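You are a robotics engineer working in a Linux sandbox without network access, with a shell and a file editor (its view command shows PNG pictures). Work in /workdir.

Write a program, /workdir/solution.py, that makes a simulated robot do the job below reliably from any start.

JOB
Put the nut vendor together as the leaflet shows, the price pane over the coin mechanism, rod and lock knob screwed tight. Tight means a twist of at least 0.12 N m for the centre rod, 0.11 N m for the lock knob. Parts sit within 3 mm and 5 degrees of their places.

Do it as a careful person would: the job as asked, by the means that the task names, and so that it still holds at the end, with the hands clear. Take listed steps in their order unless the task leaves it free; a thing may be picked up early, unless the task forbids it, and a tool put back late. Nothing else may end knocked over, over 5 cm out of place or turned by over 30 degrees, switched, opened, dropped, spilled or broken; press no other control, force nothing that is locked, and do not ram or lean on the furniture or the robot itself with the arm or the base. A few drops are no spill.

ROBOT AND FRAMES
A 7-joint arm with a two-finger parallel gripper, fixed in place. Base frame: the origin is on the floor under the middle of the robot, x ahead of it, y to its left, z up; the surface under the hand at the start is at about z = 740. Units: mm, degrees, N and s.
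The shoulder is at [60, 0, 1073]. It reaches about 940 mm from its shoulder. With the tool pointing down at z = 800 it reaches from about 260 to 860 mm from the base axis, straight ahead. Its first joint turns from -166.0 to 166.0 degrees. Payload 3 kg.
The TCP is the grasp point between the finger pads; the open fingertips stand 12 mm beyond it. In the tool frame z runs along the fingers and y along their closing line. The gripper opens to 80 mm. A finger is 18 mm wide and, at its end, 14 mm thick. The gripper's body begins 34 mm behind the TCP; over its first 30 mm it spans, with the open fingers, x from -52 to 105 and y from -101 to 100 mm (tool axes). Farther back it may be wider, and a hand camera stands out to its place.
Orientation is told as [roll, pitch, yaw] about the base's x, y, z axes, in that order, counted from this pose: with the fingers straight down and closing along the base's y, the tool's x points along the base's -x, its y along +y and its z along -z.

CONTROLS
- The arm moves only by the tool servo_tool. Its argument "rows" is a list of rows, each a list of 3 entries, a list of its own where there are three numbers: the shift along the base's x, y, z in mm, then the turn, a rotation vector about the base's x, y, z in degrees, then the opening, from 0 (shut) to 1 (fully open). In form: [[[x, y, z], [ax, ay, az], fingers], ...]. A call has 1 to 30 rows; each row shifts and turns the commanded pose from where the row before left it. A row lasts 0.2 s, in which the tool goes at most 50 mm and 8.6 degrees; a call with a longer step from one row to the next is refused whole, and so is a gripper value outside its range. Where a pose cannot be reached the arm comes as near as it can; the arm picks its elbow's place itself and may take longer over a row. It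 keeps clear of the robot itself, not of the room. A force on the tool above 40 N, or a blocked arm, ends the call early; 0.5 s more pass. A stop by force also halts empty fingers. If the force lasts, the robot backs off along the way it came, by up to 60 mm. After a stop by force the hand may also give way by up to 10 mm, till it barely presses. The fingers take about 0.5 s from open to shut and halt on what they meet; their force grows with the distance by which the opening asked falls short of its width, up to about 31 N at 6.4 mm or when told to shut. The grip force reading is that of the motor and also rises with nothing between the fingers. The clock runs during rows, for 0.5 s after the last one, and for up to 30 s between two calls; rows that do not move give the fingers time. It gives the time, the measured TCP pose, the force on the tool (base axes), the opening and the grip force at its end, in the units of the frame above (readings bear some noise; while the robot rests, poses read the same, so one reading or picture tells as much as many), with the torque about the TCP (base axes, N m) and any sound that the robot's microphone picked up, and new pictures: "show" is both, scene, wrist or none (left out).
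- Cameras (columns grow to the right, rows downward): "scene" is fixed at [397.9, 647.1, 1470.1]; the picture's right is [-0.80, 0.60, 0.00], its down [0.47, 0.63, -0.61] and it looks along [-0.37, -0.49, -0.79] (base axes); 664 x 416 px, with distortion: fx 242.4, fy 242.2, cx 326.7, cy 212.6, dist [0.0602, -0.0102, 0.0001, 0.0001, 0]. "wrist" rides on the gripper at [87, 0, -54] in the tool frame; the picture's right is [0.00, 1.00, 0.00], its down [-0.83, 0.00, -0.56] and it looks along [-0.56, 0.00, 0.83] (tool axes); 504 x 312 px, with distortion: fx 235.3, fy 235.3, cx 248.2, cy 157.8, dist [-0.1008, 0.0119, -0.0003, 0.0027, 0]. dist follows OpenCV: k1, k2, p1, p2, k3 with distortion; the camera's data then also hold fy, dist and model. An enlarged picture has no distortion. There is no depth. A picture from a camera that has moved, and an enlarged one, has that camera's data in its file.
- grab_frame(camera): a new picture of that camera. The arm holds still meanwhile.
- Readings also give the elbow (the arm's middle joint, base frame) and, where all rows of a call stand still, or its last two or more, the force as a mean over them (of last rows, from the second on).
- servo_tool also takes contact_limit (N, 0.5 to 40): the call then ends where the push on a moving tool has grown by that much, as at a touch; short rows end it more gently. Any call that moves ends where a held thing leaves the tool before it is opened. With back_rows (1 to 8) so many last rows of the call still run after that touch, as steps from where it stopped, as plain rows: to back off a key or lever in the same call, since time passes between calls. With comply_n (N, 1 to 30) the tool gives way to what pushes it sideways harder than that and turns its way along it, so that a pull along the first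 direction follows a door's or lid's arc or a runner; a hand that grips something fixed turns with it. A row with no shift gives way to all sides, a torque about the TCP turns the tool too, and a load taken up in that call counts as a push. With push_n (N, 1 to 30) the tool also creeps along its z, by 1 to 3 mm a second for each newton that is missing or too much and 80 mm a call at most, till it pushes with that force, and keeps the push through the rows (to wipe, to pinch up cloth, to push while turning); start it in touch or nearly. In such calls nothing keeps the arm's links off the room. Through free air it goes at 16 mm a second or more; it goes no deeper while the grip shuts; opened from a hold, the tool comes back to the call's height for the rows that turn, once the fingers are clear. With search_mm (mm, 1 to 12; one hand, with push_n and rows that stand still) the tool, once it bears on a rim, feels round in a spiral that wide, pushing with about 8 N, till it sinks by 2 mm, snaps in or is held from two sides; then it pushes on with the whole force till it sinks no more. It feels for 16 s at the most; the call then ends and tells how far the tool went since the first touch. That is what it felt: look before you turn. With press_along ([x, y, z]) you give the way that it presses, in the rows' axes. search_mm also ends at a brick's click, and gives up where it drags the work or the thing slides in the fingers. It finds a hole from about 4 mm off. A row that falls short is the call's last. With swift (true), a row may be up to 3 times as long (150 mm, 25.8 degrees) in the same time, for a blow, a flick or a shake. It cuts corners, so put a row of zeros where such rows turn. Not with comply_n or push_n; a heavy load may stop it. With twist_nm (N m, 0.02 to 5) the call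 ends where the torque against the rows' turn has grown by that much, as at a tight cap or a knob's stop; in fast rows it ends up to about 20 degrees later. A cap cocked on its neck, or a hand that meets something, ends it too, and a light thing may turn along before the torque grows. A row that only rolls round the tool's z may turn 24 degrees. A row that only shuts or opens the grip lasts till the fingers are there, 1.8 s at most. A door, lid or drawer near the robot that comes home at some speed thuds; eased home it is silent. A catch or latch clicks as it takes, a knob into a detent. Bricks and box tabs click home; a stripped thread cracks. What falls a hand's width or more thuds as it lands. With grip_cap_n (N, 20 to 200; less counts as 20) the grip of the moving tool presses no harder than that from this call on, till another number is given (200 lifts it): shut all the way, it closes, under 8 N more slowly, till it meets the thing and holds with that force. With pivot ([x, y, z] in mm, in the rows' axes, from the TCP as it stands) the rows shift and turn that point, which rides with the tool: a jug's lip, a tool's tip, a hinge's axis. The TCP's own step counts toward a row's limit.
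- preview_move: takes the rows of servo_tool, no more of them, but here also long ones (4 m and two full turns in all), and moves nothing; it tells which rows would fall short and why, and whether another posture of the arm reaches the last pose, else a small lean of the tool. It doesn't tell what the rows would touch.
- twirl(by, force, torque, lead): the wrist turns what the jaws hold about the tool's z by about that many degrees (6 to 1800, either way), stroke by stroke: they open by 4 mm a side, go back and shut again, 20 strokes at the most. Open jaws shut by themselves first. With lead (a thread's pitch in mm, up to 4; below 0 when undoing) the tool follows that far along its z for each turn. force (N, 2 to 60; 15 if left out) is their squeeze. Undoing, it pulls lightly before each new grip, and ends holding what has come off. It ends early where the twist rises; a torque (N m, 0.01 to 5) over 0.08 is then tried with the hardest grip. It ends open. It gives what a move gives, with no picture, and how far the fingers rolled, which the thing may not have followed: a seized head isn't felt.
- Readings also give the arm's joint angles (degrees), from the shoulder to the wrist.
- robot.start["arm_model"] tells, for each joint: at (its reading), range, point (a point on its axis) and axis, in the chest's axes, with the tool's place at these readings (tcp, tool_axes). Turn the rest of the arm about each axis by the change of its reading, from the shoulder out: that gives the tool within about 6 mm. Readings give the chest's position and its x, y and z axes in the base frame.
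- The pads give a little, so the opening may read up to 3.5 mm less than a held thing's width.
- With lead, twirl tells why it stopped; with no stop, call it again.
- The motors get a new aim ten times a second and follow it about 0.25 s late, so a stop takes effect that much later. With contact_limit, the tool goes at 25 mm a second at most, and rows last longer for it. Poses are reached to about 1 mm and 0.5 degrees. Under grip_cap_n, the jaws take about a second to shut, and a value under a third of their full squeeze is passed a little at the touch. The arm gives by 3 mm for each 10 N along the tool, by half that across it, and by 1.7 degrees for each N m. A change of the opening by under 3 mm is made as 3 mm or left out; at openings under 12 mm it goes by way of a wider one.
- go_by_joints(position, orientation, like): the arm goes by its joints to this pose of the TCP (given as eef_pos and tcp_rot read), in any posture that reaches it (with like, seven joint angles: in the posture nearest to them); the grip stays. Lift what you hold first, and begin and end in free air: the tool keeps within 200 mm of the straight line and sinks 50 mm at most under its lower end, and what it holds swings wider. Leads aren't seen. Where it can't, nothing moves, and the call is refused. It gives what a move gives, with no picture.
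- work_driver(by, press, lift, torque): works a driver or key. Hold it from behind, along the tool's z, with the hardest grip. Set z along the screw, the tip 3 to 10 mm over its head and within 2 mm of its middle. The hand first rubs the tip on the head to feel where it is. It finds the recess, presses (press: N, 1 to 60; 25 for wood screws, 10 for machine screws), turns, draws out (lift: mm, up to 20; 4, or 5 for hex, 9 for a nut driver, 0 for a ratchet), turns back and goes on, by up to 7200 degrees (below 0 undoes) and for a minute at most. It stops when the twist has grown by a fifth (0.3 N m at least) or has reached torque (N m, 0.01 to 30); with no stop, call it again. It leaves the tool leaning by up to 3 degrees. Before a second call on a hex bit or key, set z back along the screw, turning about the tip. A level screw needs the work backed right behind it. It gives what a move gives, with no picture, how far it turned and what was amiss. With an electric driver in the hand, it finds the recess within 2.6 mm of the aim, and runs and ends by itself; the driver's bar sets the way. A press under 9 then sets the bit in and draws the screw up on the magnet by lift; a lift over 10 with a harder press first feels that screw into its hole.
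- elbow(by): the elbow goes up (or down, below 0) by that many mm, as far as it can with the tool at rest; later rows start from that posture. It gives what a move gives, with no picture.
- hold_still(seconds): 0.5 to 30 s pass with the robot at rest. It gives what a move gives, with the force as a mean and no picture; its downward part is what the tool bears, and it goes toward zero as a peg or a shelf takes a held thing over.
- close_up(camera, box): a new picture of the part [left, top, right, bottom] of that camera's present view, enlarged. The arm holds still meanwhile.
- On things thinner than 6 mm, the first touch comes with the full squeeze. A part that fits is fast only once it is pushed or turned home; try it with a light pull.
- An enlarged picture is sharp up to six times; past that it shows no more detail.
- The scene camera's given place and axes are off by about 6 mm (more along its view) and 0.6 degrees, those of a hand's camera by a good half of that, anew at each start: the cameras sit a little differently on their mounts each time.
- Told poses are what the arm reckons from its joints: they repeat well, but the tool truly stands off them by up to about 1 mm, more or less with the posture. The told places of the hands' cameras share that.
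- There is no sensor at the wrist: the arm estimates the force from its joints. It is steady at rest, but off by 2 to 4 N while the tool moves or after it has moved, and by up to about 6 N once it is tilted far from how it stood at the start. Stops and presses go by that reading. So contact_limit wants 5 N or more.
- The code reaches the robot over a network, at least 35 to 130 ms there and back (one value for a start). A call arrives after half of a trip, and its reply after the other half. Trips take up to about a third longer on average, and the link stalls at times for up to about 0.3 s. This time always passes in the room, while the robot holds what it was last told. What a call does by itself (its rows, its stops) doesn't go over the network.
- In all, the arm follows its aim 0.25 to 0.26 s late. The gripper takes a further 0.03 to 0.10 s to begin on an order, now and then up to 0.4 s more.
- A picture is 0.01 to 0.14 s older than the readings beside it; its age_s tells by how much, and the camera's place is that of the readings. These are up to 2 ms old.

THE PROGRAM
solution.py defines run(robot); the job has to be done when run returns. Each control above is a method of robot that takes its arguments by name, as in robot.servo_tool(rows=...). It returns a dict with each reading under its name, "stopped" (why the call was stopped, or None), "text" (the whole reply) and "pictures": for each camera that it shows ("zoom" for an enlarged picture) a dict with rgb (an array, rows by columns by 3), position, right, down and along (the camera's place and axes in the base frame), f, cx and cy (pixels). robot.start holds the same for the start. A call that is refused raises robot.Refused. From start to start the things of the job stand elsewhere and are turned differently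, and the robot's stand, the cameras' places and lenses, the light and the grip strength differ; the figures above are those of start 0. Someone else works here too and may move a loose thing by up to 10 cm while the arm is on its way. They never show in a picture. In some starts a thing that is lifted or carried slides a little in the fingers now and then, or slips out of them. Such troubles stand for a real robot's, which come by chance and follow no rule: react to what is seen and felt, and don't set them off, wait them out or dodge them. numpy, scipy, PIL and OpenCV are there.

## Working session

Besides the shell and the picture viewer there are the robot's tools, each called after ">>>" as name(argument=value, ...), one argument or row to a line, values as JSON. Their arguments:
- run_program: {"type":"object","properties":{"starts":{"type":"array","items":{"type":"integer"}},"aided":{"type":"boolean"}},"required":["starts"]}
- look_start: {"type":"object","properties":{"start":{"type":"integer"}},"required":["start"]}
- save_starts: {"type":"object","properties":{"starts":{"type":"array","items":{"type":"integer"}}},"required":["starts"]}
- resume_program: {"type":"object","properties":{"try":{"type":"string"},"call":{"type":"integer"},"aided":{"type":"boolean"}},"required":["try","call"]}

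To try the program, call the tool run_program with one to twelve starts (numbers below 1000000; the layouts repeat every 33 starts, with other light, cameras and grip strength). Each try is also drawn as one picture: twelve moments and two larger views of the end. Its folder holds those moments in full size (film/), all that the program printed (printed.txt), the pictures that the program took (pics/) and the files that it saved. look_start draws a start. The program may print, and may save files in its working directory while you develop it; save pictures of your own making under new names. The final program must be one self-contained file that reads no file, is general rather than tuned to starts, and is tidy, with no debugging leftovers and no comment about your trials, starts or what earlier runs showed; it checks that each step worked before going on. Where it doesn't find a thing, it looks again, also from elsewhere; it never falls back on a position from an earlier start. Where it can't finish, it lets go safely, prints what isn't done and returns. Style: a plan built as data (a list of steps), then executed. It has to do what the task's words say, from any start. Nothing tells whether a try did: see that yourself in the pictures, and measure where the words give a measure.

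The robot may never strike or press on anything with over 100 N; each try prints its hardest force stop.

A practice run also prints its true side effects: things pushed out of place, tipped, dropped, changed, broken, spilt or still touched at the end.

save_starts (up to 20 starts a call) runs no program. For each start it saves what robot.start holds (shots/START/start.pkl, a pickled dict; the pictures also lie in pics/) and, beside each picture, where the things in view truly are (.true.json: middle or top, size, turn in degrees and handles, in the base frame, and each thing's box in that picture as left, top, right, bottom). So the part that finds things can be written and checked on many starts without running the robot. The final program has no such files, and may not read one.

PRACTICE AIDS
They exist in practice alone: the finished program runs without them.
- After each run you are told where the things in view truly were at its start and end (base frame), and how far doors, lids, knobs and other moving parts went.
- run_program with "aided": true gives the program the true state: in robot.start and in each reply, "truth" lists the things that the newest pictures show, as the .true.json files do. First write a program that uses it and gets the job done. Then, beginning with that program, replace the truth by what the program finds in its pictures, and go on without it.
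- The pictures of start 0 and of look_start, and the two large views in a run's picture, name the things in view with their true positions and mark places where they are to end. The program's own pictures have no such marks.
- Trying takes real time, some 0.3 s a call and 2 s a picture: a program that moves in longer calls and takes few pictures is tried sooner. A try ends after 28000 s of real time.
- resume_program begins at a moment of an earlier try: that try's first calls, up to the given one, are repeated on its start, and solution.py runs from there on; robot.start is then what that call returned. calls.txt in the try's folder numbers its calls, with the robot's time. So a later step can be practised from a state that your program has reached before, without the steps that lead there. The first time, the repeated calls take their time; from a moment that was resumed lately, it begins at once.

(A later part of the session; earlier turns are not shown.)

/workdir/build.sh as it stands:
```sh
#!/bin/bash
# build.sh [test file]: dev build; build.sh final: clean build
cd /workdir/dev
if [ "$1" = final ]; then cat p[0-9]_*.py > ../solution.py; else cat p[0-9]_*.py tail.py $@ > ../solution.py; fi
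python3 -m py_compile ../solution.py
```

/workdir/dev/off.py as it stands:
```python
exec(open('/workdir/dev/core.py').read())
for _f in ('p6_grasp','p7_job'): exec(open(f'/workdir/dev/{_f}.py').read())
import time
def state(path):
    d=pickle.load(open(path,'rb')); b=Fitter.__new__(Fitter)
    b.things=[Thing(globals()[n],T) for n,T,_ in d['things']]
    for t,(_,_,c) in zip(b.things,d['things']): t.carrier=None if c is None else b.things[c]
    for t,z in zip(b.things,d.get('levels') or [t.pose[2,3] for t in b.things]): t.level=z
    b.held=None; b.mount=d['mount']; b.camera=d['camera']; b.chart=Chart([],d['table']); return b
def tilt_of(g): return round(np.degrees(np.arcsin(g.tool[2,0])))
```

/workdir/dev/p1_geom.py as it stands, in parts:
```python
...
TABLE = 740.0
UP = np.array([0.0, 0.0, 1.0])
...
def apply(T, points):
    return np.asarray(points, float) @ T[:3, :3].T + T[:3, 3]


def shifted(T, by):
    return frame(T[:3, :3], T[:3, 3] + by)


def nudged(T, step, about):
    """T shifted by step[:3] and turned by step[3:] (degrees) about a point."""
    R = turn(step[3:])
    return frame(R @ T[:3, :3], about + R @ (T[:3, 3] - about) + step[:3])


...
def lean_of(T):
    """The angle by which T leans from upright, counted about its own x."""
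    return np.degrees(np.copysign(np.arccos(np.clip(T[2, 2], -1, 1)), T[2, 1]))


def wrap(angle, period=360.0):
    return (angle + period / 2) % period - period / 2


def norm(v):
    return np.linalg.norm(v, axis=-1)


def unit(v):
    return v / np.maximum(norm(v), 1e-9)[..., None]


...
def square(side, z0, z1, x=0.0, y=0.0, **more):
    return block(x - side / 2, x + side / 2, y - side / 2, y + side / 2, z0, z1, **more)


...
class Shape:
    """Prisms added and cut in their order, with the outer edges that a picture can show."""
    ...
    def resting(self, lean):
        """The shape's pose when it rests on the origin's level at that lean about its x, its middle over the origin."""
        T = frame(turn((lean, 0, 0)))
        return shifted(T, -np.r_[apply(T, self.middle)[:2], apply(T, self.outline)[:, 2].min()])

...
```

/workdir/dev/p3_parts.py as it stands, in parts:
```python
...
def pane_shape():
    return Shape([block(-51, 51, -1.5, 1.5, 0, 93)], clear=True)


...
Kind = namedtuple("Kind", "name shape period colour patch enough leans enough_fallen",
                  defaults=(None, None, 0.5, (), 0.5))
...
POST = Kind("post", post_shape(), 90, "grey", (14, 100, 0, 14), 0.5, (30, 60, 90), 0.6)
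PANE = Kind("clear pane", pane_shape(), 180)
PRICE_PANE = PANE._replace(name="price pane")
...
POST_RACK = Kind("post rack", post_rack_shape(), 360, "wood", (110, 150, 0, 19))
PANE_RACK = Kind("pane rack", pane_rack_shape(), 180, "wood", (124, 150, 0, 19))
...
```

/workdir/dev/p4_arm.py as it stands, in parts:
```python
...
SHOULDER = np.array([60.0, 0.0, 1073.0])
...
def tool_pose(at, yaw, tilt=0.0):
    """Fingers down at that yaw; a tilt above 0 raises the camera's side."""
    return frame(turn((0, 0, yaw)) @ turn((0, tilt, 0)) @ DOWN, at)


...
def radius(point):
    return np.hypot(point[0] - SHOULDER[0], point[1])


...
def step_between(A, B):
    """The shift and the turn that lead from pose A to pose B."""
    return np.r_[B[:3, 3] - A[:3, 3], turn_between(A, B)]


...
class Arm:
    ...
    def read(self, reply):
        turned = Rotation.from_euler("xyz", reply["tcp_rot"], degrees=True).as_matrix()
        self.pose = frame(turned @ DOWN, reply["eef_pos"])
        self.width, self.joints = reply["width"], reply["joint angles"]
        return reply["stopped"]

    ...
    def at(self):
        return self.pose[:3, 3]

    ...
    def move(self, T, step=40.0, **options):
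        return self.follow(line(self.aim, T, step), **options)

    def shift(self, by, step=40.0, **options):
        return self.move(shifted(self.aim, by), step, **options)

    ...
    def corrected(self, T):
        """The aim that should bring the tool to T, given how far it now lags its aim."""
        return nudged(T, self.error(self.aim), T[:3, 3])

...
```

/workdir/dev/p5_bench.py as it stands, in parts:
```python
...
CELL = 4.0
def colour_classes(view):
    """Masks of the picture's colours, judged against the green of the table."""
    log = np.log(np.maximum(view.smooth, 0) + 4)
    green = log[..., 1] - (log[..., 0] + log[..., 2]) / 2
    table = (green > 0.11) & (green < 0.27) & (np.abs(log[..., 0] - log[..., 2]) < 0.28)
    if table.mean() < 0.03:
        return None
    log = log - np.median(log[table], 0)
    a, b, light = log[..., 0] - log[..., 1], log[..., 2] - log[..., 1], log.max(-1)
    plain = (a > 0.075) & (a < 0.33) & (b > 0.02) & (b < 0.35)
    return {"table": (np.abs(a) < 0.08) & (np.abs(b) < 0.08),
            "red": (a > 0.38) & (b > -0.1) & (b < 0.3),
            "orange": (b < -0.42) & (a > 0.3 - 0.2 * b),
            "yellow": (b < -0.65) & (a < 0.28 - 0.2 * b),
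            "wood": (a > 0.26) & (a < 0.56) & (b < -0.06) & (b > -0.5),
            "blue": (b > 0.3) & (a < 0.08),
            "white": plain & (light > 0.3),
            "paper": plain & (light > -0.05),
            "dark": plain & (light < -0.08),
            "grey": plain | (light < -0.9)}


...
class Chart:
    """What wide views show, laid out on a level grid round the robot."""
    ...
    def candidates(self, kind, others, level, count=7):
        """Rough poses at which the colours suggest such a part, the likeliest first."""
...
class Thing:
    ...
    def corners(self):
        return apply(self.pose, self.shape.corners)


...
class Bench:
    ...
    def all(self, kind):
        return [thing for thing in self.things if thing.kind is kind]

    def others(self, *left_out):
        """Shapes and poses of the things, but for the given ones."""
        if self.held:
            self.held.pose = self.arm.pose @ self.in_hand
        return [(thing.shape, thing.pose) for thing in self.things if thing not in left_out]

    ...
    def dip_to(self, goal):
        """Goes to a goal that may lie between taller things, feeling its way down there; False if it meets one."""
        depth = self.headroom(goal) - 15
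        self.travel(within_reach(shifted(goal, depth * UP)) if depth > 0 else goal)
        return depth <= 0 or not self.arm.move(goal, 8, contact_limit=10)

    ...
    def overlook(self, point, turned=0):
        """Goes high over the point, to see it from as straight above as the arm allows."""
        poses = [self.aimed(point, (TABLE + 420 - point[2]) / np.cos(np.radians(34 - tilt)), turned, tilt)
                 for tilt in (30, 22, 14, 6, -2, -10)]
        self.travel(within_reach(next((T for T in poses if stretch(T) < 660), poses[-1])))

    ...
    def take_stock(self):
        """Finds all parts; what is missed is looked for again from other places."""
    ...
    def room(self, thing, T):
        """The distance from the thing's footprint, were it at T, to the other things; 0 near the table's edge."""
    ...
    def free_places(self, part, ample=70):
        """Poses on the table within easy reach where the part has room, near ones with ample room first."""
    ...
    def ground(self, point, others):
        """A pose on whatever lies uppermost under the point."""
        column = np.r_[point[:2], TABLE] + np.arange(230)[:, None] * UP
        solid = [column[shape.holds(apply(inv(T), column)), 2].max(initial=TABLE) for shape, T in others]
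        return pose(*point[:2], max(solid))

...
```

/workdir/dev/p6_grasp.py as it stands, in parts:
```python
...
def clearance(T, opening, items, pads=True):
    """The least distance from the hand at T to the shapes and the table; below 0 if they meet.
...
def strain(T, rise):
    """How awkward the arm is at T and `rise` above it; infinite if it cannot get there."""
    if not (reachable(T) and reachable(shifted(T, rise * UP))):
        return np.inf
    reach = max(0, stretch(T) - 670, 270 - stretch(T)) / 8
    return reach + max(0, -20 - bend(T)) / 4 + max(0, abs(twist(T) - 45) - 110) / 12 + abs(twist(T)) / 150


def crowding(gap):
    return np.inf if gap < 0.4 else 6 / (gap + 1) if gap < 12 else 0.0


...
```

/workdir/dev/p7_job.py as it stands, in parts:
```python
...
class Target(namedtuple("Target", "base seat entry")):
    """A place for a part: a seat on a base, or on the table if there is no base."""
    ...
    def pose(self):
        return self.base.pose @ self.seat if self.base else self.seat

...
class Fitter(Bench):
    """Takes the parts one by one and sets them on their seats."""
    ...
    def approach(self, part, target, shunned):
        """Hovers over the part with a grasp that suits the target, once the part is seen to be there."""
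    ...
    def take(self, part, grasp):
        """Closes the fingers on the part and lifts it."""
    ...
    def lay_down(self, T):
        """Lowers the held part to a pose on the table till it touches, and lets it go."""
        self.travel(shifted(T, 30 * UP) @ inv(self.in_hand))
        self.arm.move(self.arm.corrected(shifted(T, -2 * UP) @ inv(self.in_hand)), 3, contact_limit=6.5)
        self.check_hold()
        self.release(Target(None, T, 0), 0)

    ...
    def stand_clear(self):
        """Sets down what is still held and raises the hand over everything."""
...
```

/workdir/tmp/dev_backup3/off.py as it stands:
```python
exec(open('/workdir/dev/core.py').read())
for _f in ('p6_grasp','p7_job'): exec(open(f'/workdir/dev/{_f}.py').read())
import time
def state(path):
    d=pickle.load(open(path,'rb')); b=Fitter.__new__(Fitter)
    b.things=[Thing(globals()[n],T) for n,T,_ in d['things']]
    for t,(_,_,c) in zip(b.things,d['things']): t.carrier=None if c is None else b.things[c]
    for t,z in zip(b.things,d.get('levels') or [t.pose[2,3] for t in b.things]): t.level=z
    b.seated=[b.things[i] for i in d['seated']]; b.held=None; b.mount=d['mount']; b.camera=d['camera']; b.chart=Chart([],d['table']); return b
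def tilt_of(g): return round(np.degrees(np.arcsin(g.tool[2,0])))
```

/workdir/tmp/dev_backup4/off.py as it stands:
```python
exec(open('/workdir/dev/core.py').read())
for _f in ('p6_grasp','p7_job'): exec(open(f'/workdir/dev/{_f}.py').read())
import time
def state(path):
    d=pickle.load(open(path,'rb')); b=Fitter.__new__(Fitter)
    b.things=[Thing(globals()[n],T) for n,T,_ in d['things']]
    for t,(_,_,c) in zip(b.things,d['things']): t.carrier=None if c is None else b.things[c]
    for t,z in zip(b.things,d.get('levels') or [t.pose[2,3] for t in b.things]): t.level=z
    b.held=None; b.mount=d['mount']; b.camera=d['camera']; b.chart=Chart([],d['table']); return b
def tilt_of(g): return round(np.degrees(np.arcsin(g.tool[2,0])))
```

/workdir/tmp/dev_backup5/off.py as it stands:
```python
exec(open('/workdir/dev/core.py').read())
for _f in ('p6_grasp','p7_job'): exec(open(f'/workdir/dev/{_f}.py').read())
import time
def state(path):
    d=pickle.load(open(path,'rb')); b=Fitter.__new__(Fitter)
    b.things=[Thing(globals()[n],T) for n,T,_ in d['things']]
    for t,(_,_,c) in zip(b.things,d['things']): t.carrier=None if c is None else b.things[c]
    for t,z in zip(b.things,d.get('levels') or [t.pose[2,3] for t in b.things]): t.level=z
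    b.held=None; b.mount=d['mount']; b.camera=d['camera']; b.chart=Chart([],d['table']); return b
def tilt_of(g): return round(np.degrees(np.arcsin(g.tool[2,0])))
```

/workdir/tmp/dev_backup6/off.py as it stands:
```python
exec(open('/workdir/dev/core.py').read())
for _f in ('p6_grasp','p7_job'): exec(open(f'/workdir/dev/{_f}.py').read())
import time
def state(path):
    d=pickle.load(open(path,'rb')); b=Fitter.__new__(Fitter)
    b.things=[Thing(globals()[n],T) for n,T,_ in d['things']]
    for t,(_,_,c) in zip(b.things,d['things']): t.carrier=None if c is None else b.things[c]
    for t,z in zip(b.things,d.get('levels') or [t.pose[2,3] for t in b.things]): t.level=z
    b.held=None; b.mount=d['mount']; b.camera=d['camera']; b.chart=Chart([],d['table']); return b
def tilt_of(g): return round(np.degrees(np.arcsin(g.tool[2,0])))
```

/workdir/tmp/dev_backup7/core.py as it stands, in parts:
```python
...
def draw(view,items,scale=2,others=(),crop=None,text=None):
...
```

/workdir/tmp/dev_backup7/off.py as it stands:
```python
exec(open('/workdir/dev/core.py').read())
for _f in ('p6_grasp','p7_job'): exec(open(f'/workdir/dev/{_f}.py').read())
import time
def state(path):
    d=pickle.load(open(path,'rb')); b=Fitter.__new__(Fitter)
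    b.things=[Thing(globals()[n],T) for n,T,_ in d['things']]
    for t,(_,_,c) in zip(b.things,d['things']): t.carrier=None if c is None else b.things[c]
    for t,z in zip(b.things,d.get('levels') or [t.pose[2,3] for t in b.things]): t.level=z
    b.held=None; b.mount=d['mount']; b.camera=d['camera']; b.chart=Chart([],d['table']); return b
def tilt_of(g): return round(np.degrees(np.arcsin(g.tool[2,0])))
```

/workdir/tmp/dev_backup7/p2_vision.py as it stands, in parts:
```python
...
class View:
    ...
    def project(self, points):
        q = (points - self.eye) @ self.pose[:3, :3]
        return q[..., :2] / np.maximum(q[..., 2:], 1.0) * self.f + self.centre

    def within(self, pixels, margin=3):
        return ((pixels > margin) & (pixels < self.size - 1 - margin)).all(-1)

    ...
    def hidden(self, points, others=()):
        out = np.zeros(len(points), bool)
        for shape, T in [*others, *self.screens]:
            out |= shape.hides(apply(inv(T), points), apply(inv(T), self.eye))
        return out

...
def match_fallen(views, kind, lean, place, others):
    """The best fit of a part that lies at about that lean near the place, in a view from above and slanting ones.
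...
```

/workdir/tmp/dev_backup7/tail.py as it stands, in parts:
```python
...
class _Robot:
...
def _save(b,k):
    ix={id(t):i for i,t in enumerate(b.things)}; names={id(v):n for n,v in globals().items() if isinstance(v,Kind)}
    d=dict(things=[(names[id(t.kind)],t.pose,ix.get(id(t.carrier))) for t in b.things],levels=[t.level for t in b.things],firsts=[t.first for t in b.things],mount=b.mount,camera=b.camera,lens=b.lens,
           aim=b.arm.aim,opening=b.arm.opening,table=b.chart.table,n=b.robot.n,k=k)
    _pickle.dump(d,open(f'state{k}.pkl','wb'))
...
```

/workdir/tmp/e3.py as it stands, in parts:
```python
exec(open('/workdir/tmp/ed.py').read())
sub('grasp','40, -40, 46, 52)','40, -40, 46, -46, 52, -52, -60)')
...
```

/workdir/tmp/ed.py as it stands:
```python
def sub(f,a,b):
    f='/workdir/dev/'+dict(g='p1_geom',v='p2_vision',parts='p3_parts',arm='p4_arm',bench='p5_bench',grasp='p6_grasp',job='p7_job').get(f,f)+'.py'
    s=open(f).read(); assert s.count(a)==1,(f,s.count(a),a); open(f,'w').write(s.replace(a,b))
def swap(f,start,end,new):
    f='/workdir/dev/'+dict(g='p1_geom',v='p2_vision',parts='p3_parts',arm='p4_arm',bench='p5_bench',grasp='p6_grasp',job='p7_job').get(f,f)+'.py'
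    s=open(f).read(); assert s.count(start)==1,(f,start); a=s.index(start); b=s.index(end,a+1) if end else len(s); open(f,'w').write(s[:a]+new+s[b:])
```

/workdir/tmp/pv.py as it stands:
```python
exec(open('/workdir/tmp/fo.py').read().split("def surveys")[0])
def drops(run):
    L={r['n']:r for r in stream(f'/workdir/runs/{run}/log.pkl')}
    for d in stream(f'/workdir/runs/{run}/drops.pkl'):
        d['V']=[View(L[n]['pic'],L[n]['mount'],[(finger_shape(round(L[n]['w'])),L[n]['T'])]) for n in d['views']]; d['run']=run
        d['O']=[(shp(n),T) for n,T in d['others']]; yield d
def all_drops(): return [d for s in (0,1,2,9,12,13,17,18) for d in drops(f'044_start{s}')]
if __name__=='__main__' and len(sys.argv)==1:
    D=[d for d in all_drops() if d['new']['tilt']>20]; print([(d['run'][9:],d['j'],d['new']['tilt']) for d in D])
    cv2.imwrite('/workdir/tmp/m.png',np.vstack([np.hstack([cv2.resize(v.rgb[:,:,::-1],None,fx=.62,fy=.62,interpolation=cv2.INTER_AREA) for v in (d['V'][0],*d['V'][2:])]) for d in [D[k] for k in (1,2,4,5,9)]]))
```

```bash
cd /workdir && cat > tmp/l2.py <<'E'
exec(open('/workdir/dev/off.py').read())
ims=[]
for s in (0,1,2,9,12,13,17,18):
    b=state(f'/workdir/runs/044_start{s}/state8.pkl'); im=np.dstack([b.chart.table*60,b.chart.table*110,b.chart.table*60]).astype(np.uint8)
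    for t in b.things:
        c=((t.corners[:,:2]-Chart.ORIGIN)/CELL).astype(np.int32); cv2.polylines(im,[cv2.convexHull(c)],True,(255,255,255) if t.kind.name!='pane rack' else (0,255,255),1)
    o=((SHOULDER[:2]-Chart.ORIGIN)/CELL).astype(int); cv2.circle(im,tuple(o.tolist()),3,(0,0,255),-1); cv2.circle(im,tuple(o.tolist()),200,(0,0,255),1)
    r=cv2.minAreaRect(np.argwhere(b.chart.table)[:,::-1].astype(np.float32)); print(s,(cv2.boxPoints(r)*CELL+Chart.ORIGIN).round().tolist())
    ims.append(im[50:500,100:400])
sc=cv2.imread('/workdir/runs/044_start18/scene3.png')
top=np.vstack([np.hstack(ims[:4]),np.hstack(ims[4:])]); cv2.imwrite('/workdir/tmp/m.png',top)
cv2.imwrite('/workdir/tmp/m2.png',cv2.resize(sc,None,fx=1.6,fy=1.6))
E
python3 tmp/l2.py
```

```text
0 [[-102.0, 564.0], [832.0, -382.0], [1419.0, 198.0], [485.0, 1143.0]]
1 [[-100.0, 704.0], [828.0, -224.0], [1404.0, 352.0], [476.0, 1280.0]]
2 [[-60.0, 588.0], [860.0, -332.0], [1428.0, 236.0], [508.0, 1156.0]]
9 [[-314.0, 774.0], [616.0, -156.0], [1188.0, 416.0], [258.0, 1346.0]]
12 [[-368.0, -684.0], [204.0, -1256.0], [1128.0, -332.0], [556.0, 240.0]]
13 [[-66.0, 522.0], [868.0, -412.0], [1444.0, 164.0], [510.0, 1098.0]]
17 [[-172.0, 564.0], [762.0, -370.0], [1338.0, 206.0], [404.0, 1140.0]]
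18 [[-104.0, 636.0], [830.0, -298.0], [1404.0, 276.0], [470.0, 1210.0]]
```

View /workdir/tmp/m.png

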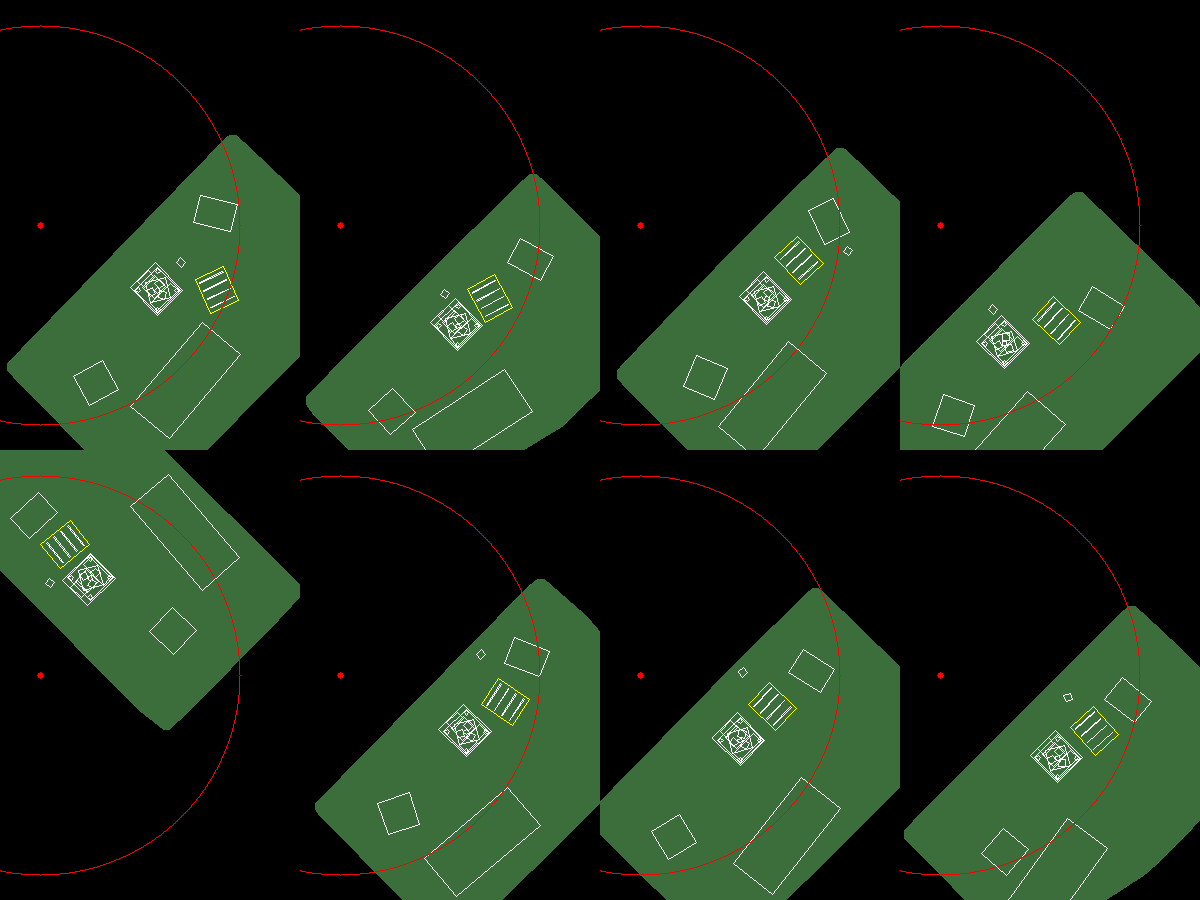

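View /workdir/tmp/m2.png

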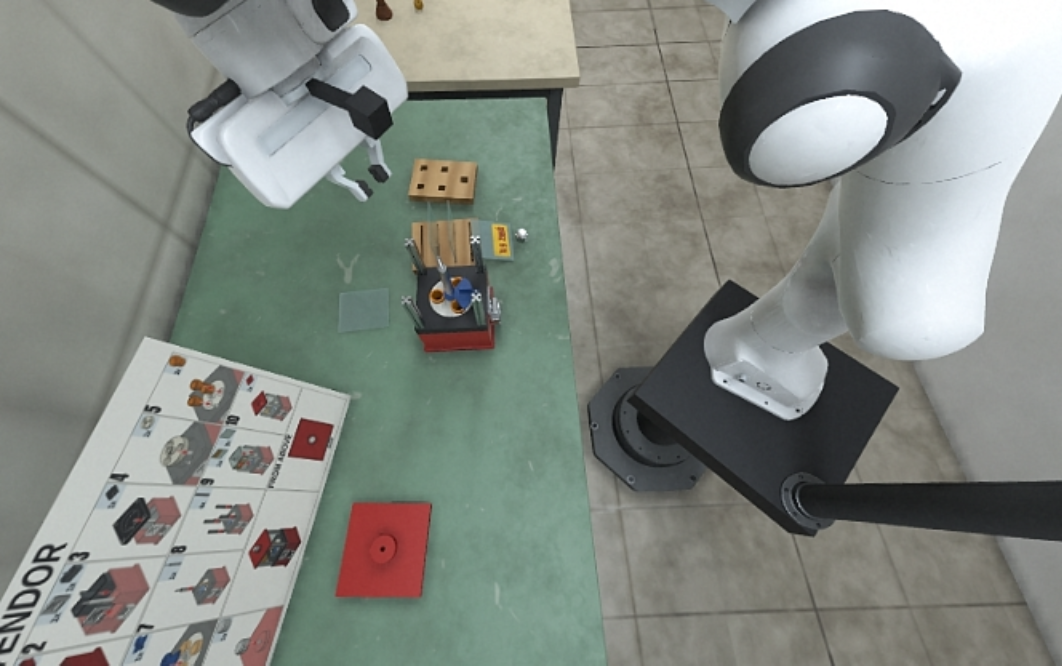

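```bash
cd /workdir && cp -r dev tmp/dev_backup8 && cat > dev/t_flat.py <<'E'
def _truth(b,near):
    b.overlook(near); rep=b.robot.grab_frame(camera='wrist'); t=rep['truth']; t=t['things'] if isinstance(t,dict) else t
    t=min([x for x in t if 'pane' in x['name'] and 'rack' not in x['name']],key=lambda x:norm(np.array(x['centre'])-near))
    return t
def run(robot):
    b=Fitter(_Robot(robot)); b.take_stock(); a=b.arm
    part=min(b.all(PANE),key=lambda p:radius(p.middle))
    g=b.approach(part,Target(None,part.pose,0),[]); b.take(part,g)
    part.shape=Shape([square(130,0,3)]); places=b.free_places(part,120); part.shape=PANE.shape
    for P in places:
        Ts=[P@pose(yaw=y)@pose(0,25,0)@part.shape.resting(22) for y in (0,180)]
        Ts=[T for T in Ts if strain(T@g.tool,45)<5 and clearance(T@g.tool,13,b.others(part))>5]
        if Ts: break
    b.lay_down(Ts[0]); t=_truth(b,P[:3,3]); print('laid',t['centre'],t['yaw'],t['tilt'],'room',b.room(part,P))
    _save(b,30); print('call',b.robot.n)
    for k,(depth,opening) in enumerate(((1,50),(2.5,50),(5,50),(2.5,0))):
        c=np.array(t['centre']); part.pose=pose(*c[:2],TABLE,t['yaw'])@part.shape.resting(90)
        Ts=[tool_pose((*c[:2],TABLE+3+11.5),t['yaw']+y) for y in (0,90,180,270)]
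        T=min(Ts,key=lambda T:strain(T,45)+crowding(clearance(T,opening,b.others(part))))
        a.opening=opening; b.dip_to(shifted(T,20*UP)); f0=a.force
        a.move(a.corrected(shifted(T,-depth*UP)),4); f1=a.force; z=a.at[2]-TABLE
        way=(1 if k%2==0 else -1); d=unit((SHOULDER-c)*(1,1,0))*25*way; p0=a.pose
        a.move(nudged(a.aim,np.r_[d,0,0,20*way],a.aim[:3,3]),4); f2=a.force; mv=step_between(p0,a.pose)
        a.shift(30*UP,8); n=_truth(b,c+d)
        print(depth,opening,'z',round(z,1),'F',f0,f1,f2,'hand',mv[[0,1,5]].round(1),'pane',(np.array(n['centre'])-c)[:2],wrap(n['yaw']-t['yaw'],180)); t=n
    b.stand_clear()
E
./build.sh t_flat.py
```

```text
(no output)
```

>>> run_program(
  starts=[0,9,12],
  aided=true,
)

```text
start 0: the program ran to its end; ended at 250 s after 109 calls; force stops 0; side effects: none; picture: runs/046_start0/film.png
truly, at the start (base frame, mm): coin drawer middle [486.0, 70.0, 775.0], turned 26.0 degrees; coin mechanism middle [433.0, 140.0, 762.0], turned 10.0 degrees; hopper deck middle [479.0, 472.0, 761.0], turned 42.0 degrees; portion wheel middle [345.0, 214.0, 752.0], turned 84.0 degrees; portion sleeve middle [262.0, 326.0, 750.0], turned 3.0 degrees; portion sleeve middle [184.0, 451.0, 750.0], turned 163.0 degrees; portion sleeve middle [439.0, 605.0, 750.0], turned -40.0 degrees; chute cover middle [307.0, 405.0, 750.0], turned -18.0 degrees; corner post middle [755.0, -18.0, 800.0], turned -76.0 degrees; corner post middle [769.0, -72.0, 800.0], turned -76.0 degrees; corner post middle [804.0, -6.0, 800.0], turned -76.0 degrees; corner post middle [817.0, -60.0, 800.0], turned -76.0 degrees; clear pane middle [792.0, 310.0, 791.0], turned -25.0 degrees; clear pane middle [777.0, 278.0, 791.0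], turned -25.0 degrees; clear pane middle [762.0, 245.0, 791.0], turned -25.0 degrees; price pane middle [746.0, 212.0, 791.0], turned -25.0 degrees
truly, at the end (base frame, mm): coin drawer middle [486.0, 70.0, 775.0], turned 26.0 degrees; coin mechanism middle [433.0, 140.0, 762.0], turned 10.0 degrees; hopper deck middle [479.0, 472.0, 761.0], turned 42.0 degrees; portion wheel middle [345.0, 214.0, 752.0], turned 84.0 degrees; portion sleeve middle [262.0, 326.0, 750.0], turned 3.0 degrees; portion sleeve middle [184.0, 451.0, 750.0], turned 163.0 degrees; portion sleeve middle [439.0, 605.0, 750.0], turned -40.0 degrees; chute cover middle [307.0, 405.0, 750.0], turned -18.0 degrees; corner post middle [755.0, -18.0, 800.0], turned -76.0 degrees; corner post middle [769.0, -72.0, 800.0], turned -76.0 degrees; corner post middle [804.0, -6.0, 800.0], turned -76.0 degrees; corner post middle [817.0, -60.0, 800.0], turned -76.0 degrees; clear pane middle [792.0, 310.0, 791.0], turned -25.0 degrees; clear pane middle [777.0, 278.0, 791.0], turned -25.0 degrees; clear pane middle [58.0, 560.0, 741.0], turned 138.0 degrees; price pane middle [746.0, 212.0, 791.0], turned -25.0 degrees
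laid [59.0, 558.0, 741.0] 135.0 90 room 101.76028939899577
call 78
1 50 z 15.4 F [0.4 0.7 1. ] [ 1.1 -1.   5.4] [0.8 0.4 6.3] hand [ -0.7 -25.   19.9] pane [  0. -25.] 19.0
2.5 50 z 15.3 F [1.  0.5 2.2] [-0.1 -2.3 10.7] [ 1.1 -2.6  8.3] hand [ -0.1  25.4 -19.9] pane [-1. 25.] -20.0
5 50 z 15.0 F [1.6 2.6 1.5] [ 0.3 -1.6 11.5] [-0.6  3.4 12.1] hand [ -0.1 -24.2  20.2] pane [  0. -24.] 20.0
2.5 0 z 15.2 F [ 1.4 -1.2  2.9] [-1.2 -2.5  8.9] [-1.5 -2.   8.7] hand [  0.5  25.1 -19.9] pane [ 0. 26.] -16.0

start 9: the program ran to its end; ended at 216 s after 102 calls; force stops 0; side effects: none; picture: runs/046_start9/film.png
truly, at the start (base frame, mm): coin drawer middle [627.0, 26.0, 775.0], turned 21.0 degrees; coin mechanism middle [490.0, 99.0, 762.0], turned 9.0 degrees; hopper deck middle [258.0, 646.0, 761.0], turned -147.0 degrees; portion wheel middle [154.0, 524.0, 752.0], turned 116.0 degrees; portion sleeve middle [79.0, 479.0, 750.0], turned 111.0 degrees; portion sleeve middle [-9.0, 564.0, 750.0], turned -41.0 degrees; portion sleeve middle [-53.0, 680.0, 750.0], turned 164.0 degrees; chute cover middle [-46.0, 826.0, 750.0], turned -36.0 degrees; corner post middle [693.0, 357.0, 800.0], turned -58.0 degrees; corner post middle [722.0, 309.0, 800.0], turned -58.0 degrees; corner post middle [735.0, 383.0, 800.0], turned -58.0 degrees; corner post middle [765.0, 335.0, 800.0], turned -58.0 degrees; clear pane middle [568.0, 421.0, 791.0], turned -47.0 degrees; clear pane middle [541.0, 397.0, 791.0], turned -47.0 degrees; clear pane middle [515.0, 372.0, 791.0], turned -47.0 degrees; price pane middle [488.0, 348.0, 791.0], turned -47.0 degrees
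truly, at the end (base frame, mm): coin drawer middle [627.0, 26.0, 775.0], turned 21.0 degrees; coin mechanism middle [490.0, 99.0, 762.0], turned 9.0 degrees; hopper deck middle [258.0, 646.0, 761.0], turned -147.0 degrees; portion wheel middle [154.0, 524.0, 752.0], turned 116.0 degrees; portion sleeve middle [79.0, 479.0, 750.0], turned 111.0 degrees; portion sleeve middle [-9.0, 564.0, 750.0], turned -41.0 degrees; portion sleeve middle [-53.0, 680.0, 750.0], turned 164.0 degrees; chute cover middle [-46.0, 826.0, 750.0], turned -36.0 degrees; corner post middle [693.0, 357.0, 800.0], turned -58.0 degrees; corner post middle [722.0, 309.0, 800.0], turned -58.0 degrees; corner post middle [735.0, 383.0, 800.0], turned -58.0 degrees; corner post middle [765.0, 335.0, 800.0], turned -58.0 degrees; clear pane middle [568.0, 421.0, 791.0], turned -47.0 degrees; clear pane middle [541.0, 397.0, 791.0], turned -47.0 degrees; clear pane middle [388.0, 229.0, 741.0], turned -143.0 degrees; price pane middle [488.0, 348.0, 791.0], turned -47.0 degrees
laid [388.0, 230.0, 741.0] -146.0 90 room 79.95321735618882
call 73
1 50 z 15.2 F [ 0.3 -0.8 -0.5] [-0.9 -0.4  7. ] [1.9 2.4 5.2] hand [-20.2 -13.9  19.8] pane [-21. -14.] 20.0
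2.5 50 z 15.2 F [-0.3 -0.2  0.9] [0.2 0.4 6.1] [-2.8 -1.3  9.7] hand [ 20.5  14.2 -20. ] pane [21. 14.] -20.0
5 50 z 15.1 F [-0.5  0.5  2.1] [-3.2 -0.3 16. ] [ 0.7  0.1 13.8] hand [-18.8 -13.4  19.4] pane [-20. -15.] 19.0
2.5 0 z 15.1 F [-0.1  0.7  1.5] [-1.2  2.2  8.6] [-3.5 -0.8  8.6] hand [ 20.   13.4 -19.9] pane [20. 14.] -16.0

start 12: the program ran to its end; ended at 239 s after 108 calls; force stops 0; side effects: none; picture: runs/046_start12/film.png
truly, at the start (base frame, mm): coin drawer middle [394.0, -662.0, 775.0], turned 170.0 degrees; coin mechanism middle [56.0, -827.0, 762.0], turned -161.0 degrees; hopper deck middle [516.0, -373.0, 761.0], turned 96.0 degrees; portion wheel middle [259.0, -148.0, 752.0], turned 164.0 degrees; portion sleeve middle [156.0, -257.0, 750.0], turned -119.0 degrees; portion sleeve middle [425.0, 19.0, 750.0], turned 2.0 degrees; portion sleeve middle [366.0, -19.0, 750.0], turned -57.0 degrees; chute cover middle [450.0, -117.0, 750.0], turned -57.0 degrees; corner post middle [55.0, -617.0, 800.0], turned -133.0 degrees; corner post middle [17.0, -658.0, 800.0], turned -133.0 degrees; corner post middle [92.0, -651.0, 800.0], turned -133.0 degrees; corner post middle [53.0, -692.0, 800.0], turned -133.0 degrees; clear pane middle [205.0, -560.0, 791.0], turned -129.0 degrees; clear pane middle [177.0, -537.0, 791.0], turned -129.0 degrees; clear pane middle [149.0, -514.0, 791.0], turned -129.0 degrees; price pane middle [121.0, -492.0, 791.0], turned -129.0 degrees
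truly, at the end (base frame, mm): coin drawer middle [394.0, -662.0, 775.0], turned 170.0 degrees; coin mechanism middle [56.0, -827.0, 762.0], turned -161.0 degrees; hopper deck middle [516.0, -373.0, 761.0], turned 96.0 degrees; portion wheel middle [259.0, -148.0, 752.0], turned 164.0 degrees; portion sleeve middle [156.0, -257.0, 750.0], turned -119.0 degrees; portion sleeve middle [425.0, 19.0, 750.0], turned 2.0 degrees; portion sleeve middle [366.0, -19.0, 750.0], turned -57.0 degrees; chute cover middle [450.0, -117.0, 750.0], turned -57.0 degrees; corner post middle [55.0, -617.0, 800.0], turned -133.0 degrees; corner post middle [17.0, -658.0, 800.0], turned -133.0 degrees; corner post middle [92.0, -651.0, 800.0], turned -133.0 degrees; corner post middle [53.0, -692.0, 800.0], turned -133.0 degrees; clear pane middle [205.0, -560.0, 791.0], turned -129.0 degrees; clear pane middle [177.0, -537.0, 791.0], turned -129.0 degrees; clear pane middle [22.0, -442.0, 741.0], turned -50.0 degrees; price pane middle [121.0, -492.0, 791.0], turned -129.0 degrees
laid [23.0, -438.0, 741.0] -50.0 90 room 37.64123426786995
call 79
1 50 z 15.5 F [ 1.4 -0.4 -0.1] [0.6 1.3 5.8] [ 0.3 -1.5  4.7] hand [ 2.2 24.2 19.5] pane [ 2. 24.] 19.0
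2.5 50 z 15.2 F [ 0.7 -0.3  0.3] [ 3.3  3.1 10.5] [ 0.   3.2 10.3] hand [ -2.2 -25.2 -20.2] pane [ -3. -26.] -20.0
5 50 z 15.3 F [0.8 0.2 0.6] [ 1.   3.9 16.6] [ 0.6 -1.5 13.9] hand [ 1.9 22.7 19.6] pane [ 3. 24.] 20.0
2.5 0 z 15.6 F [-0.5  0.3 -0.1] [1.7 3.4 9.8] [-0.6  2.4 11.2] hand [ -2.4 -25.4 -19.7] pane [ -3. -26.] -19.0
```

```bash
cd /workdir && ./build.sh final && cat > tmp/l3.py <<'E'
exec(open('/workdir/tmp/pv.py').read().split("if __name__")[0])
D=[d for d in all_drops() if d['new']['tilt']>20]
ims=[]
for d in D:
    n=d['new']; c=np.array(n['centre'])
    row=[]
    for v in d['V'][:2]:
        log=np.log(np.maximum(v.smooth,0)+4); green=log[...,1]-(log[...,0]+log[...,2])/2
        table=(green>0.11)&(green<0.27)&(np.abs(log[...,0]-log[...,2])<0.28)
        log=log-np.median(log[table],0); a,b,l=log[...,0]-log[...,1],log[...,2]-log[...,1],log.max(-1)
        if n['tilt']>70:
            pts=c+np.array([(x,y,0) for x in range(-28,29,7) for y in range(-28,29,7)]); px=v.project(pts); ok=v.within(px)&~v.hidden(pts,d['O'])
            u,w=np.round(px[ok]).astype(int).T
            if ok.sum()>10: print(d['run'][9:],d['j'],n['tilt'],ok.sum(),'a %.3f±%.3f b %.3f±%.3f l %.3f'%(a[w,u].mean(),a[w,u].std(),b[w,u].mean(),b[w,u].std(),l[w,u].mean()),'table a %.3f b %.3f'%(a[table].std(),b[table].std()))
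        im=np.clip(128+np.dstack([b*900,l*300,a*900]),0,255).astype(np.uint8); cv2.circle(im,tuple(np.round(v.project(c)).astype(int).tolist()),3,(0,0,0),-1)
        row.append(cv2.resize(im,None,fx=.7,fy=.7,interpolation=cv2.INTER_AREA))
    if n['tilt']>70: ims.append(np.hstack(row))
cv2.imwrite('/workdir/tmp/m.png',np.vstack([np.hstack(ims[k:k+2]) for k in range(0,8,2)]))
E
python3 tmp/l3.py
```

```text
0 3 82 66 a 0.039±0.006 b 0.119±0.005 l 0.140 table a 0.016 b 0.017
0 3 82 81 a 0.047±0.008 b 0.135±0.007 l 0.211 table a 0.018 b 0.019
1 3 90 48 a 0.037±0.017 b 0.085±0.009 l 0.011 table a 0.020 b 0.018
1 3 90 81 a 0.053±0.011 b 0.103±0.007 l 0.094 table a 0.025 b 0.022
9 3 78 78 a 0.032±0.014 b 0.114±0.009 l 0.124 table a 0.023 b 0.021
9 3 78 78 a 0.059±0.013 b 0.141±0.009 l 0.220 table a 0.025 b 0.021
12 3 90 73 a 0.025±0.021 b 0.075±0.011 l -0.028 table a 0.019 b 0.017
12 3 90 81 a 0.048±0.010 b 0.098±0.010 l 0.052 table a 0.022 b 0.019
13 3 90 20 a 0.039±0.004 b 0.079±0.004 l -0.026 table a 0.018 b 0.018
13 3 90 81 a 0.041±0.005 b 0.089±0.003 l 0.102 table a 0.021 b 0.021
17 3 90 78 a 0.025±0.007 b 0.074±0.006 l 0.030 table a 0.019 b 0.020
17 3 90 81 a 0.051±0.007 b 0.101±0.006 l 0.105 table a 0.023 b 0.021
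18 0 106 73 a 0.235±0.180 b -0.332±0.471 l 0.345 table a 0.027 b 0.023
18 0 106 73 a 0.244±0.177 b -0.320±0.482 l 0.395 table a 0.029 b 0.022
18 3 90 76 a 0.027±0.009 b 0.074±0.007 l -0.003 table a 0.024 b 0.023
18 3 90 81 a 0.040±0.010 b 0.093±0.008 l 0.074 table a 0.026 b 0.025
```

View /workdir/tmp/m.png

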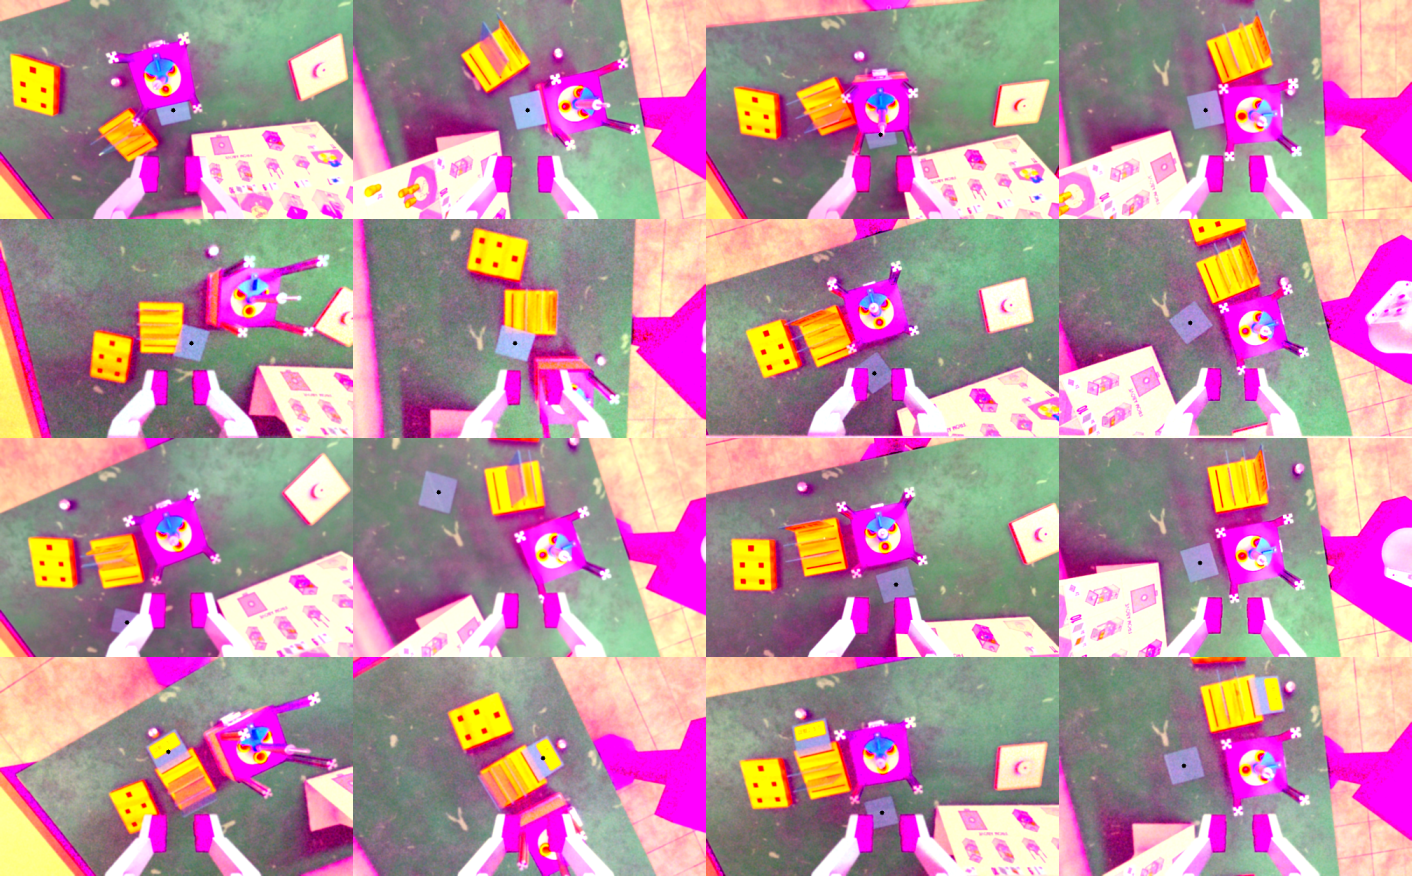

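```bash
cd /workdir && cat > tmp/e1.py <<'E'
exec(open('/workdir/tmp/ed.py').read())
sub('parts','PANE = Kind("clear pane", pane_shape(), 180)','PANE = Kind("clear pane", pane_shape(), 180, "glass", (94, 94, 0, 3), 0.5, (26, 76, 90))')
sub('bench','''    return {"table"''','''    yellow = (b < -0.65) & (a < 0.28 - 0.2 * b)
    return {"table"''')
sub('bench','''            "yellow": (b < -0.65) & (a < 0.28 - 0.2 * b),
''','''            "yellow": yellow,
            "glass": (b > 0.05) & (a > -0.02) & (a < b - 0.02) | yellow,
''')
sub('bench','''for shape, T in others]
        return pose(*point[:2], max(solid))''','''
                 for shape, T in others if not shape.clear]
        return pose(*point[:2], max(solid))''')
sub('bench','max(initial=TABLE) \n','max(initial=TABLE)\n')
E
python3 tmp/e1.py; cat > tmp/l4.py <<'E'
exec(open('/workdir/tmp/pv.py').read().split("if __name__")[0])
D=all_drops()[int(sys.argv[1])::2]
for d in D:
    n=d['new']; c=np.array(n['centre']); b=state(f"/workdir/runs/{d['run']}/state8.pkl")
    known=[(s,T) for s,T in d['O'] if s not in (POST_RACK.shape,PANE_RACK.shape)]
    cand=[int(norm(T[:2,3]-c[:2])) for T in Chart(d['V'][:2],b.chart.table).candidates(PANE,known,TABLE,3)]
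    place=b.ground(d['middle'],d['O']); t0=time.time()
    fs=[(match_fallen(d['V'][2:],PANE,l,place,d['O']),l) for l in (0,*PANE.leans)]
    f,l=max(fs,key=lambda x:x[0].share); m=apply(f.pose,PANE.shape.middle)
    print(d['run'][9:],d['j'],'tilt',n['tilt'],'cand',cand,'pl',round(place[2,3]-TABLE),' '.join(f'{l}:{x.share:.2f}' for x,l in fs),f'-> lean {lean_of(f.pose):.0f} x {np.degrees(np.arcsin(f.pose[2,0])):.0f} err',(m-c).round(1),f'{time.time()-t0:.0f}s',flush=True)
    cv2.imwrite(f"/workdir/tmp/p_{d['run'][9:]}_{d['j']}.jpg",np.hstack([draw(w,[(PANE.shape.all_round,f.pose)],1,d['O']) for w in d['V'][2:]]))
E
export OMP_NUM_THREADS=1; (python3 tmp/l4.py 0 > tmp/a.txt 2>&1 & python3 tmp/l4.py 1 > tmp/b.txt 2>&1; wait); sort -n tmp/a.txt tmp/b.txt
```

```text
0 0 tilt 5 cand [836, 827, 857] pl 19 0:0.53 26:0.00 76:0.46 90:0.22 -> lean 3 x -2 err [14.  36.8  5. ] 28s
0 1 tilt 5 cand [832, 817, 831] pl 19 0:0.63 26:0.00 76:0.12 90:0.62 -> lean -5 x -0 err [-13.4 -33.1  -4.1] 27s
0 2 tilt 27 cand [821, 850, 796] pl 19 0:0.00 26:0.73 76:0.00 90:0.47 -> lean 27 x 1 err [-0.8 -0.6  1.3] 28s
0 3 tilt 82 cand [4, 68, 68] pl 0 0:0.09 26:0.25 76:0.65 90:0.66 -> lean 99 x -1 err [ 0.4 -0.3  1.6] 35s
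1 0 tilt 2 cand [] pl 19 0:0.63 26:0.55 76:0.48 90:0.30 -> lean -2 x 0 err [ 0.6 -1.2 -2.7] 30s
1 1 tilt 0 cand [] pl 5 0:0.73 26:0.39 76:0.27 90:0.28 -> lean -1 x 0 err [-16.6 -34.9   1. ] 26s
1 2 tilt 5 cand [] pl 19 0:0.72 26:0.42 76:0.44 90:0.45 -> lean 4 x 0 err [ 0.7 -0.5  1.5] 35s
1 3 tilt 90 cand [2, 66, 69] pl 0 0:0.00 26:0.30 76:0.74 90:0.74 -> lean 88 x 0 err [ 1.  -0.5  1.9] 35s
2 0 tilt 26 cand [] pl 20 0:0.41 26:0.72 76:0.00 90:0.40 -> lean 26 x -0 err [-2.4 -3.1 -8. ] 30s
2 2 tilt 3 cand [] pl 5 0:0.56 26:0.62 76:0.00 90:0.63 -> lean 86 x 1 err [ -3.5  14.9 -32.2] 23s
2 3 tilt 5 cand [] pl 20 0:0.59 26:0.37 76:0.00 90:0.00 -> lean 5 x -0 err [ 0.5 -0.3 -0.3] 29s
9 0 tilt 5 cand [] pl 20 0:0.53 26:0.48 76:0.50 90:0.53 -> lean -1 x -0 err [-1.6  0.6 -4.3] 28s
9 1 tilt 5 cand [] pl 20 0:0.50 26:0.42 76:0.51 90:0.21 -> lean 94 x -2 err [  1.4 -12.7 -38. ] 28s
9 2 tilt 5 cand [] pl 19 0:0.68 26:0.53 76:0.00 90:0.29 -> lean 5 x 0 err [-1.   0.2 -0.5] 27s
9 3 tilt 78 cand [5, 65, 71] pl 0 0:0.00 26:0.23 76:0.57 90:0.46 -> lean 78 x 4 err [-0.5  0.5  0.5] 34s
12 0 tilt 5 cand [] pl 19 0:0.00 26:0.40 76:0.00 90:0.65 -> lean 79 x 0 err [ 26.4 -11.3 -40.4] 28s
12 1 tilt 2 cand [] pl 5 0:0.00 26:0.38 76:0.27 90:0.43 -> lean 87 x 0 err [  6.4  15.8 -32. ] 25s
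12 2 tilt 5 cand [] pl 19 0:0.75 26:0.45 76:0.71 90:0.25 -> lean -2 x -0 err [-25.9  23.2   0.4] 26s
12 3 tilt 90 cand [2, 67, 68] pl 0 0:0.00 26:0.38 76:0.77 90:0.77 -> lean 90 x -0 err [0.4 1.2 1. ] 39s
13 0 tilt 5 cand [553] pl 19 0:0.52 26:0.41 76:0.45 90:0.52 -> lean -12 x -1 err [11.6  6.9 -4.5] 29s
13 1 tilt 1 cand [] pl 5 0:0.59 26:0.00 76:0.60 90:0.21 -> lean 77 x 0 err [-15.8   3.1 -40.1] 24s
13 2 tilt 27 cand [] pl 19 0:0.52 26:0.40 76:0.29 90:0.22 -> lean -11 x -3 err [-37.3  -6.7  -7.7] 32s
13 3 tilt 90 cand [4, 63, 72] pl 0 0:0.00 26:0.27 76:0.76 90:0.76 -> lean 90 x 0 err [0.3 1.6 0.8] 39s
17 0 tilt 5 cand [] pl 19 0:0.78 26:0.45 76:0.67 90:0.38 -> lean -5 x 0 err [ 0.6 -0.2  0.8] 30s
17 1 tilt 0 cand [] pl 19 0:0.00 26:0.48 76:0.27 90:0.43 -> lean 24 x 7 err [-17.1  -8.8   3.5] 28s
17 2 tilt 1 cand [] pl 19 0:0.78 26:0.41 76:0.39 90:0.35 -> lean -0 x -0 err [-29.2 -23.4  -0.4] 26s
17 3 tilt 90 cand [2, 67, 68] pl 0 0:0.31 26:0.00 76:0.67 90:0.69 -> lean 90 x 0 err [0.6 0.  1.1] 34s
18 0 tilt 106 cand [8, 64, 71] pl 0 0:0.00 26:0.00 76:0.72 90:0.60 -> lean 74 x -1 err [-0.9 -1.8  0.5] 31s
18 1 tilt 0 cand [91, 116, 417] pl 4 0:0.72 26:0.00 76:0.00 90:0.00 -> lean -0 x -0 err [-1.2 -1.8 -0.1] 20s
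18 2 tilt 2 cand [131, 351, 426] pl 19 0:0.73 26:0.42 76:0.43 90:0.35 -> lean 2 x -0 err [-0.2 -1.2 -0.5] 27s
18 3 tilt 90 cand [1, 323, 67] pl 0 0:0.00 26:0.00 76:0.00 90:0.71 -> lean 91 x 1 err [-0.1 -2.   1.5] 36s
```

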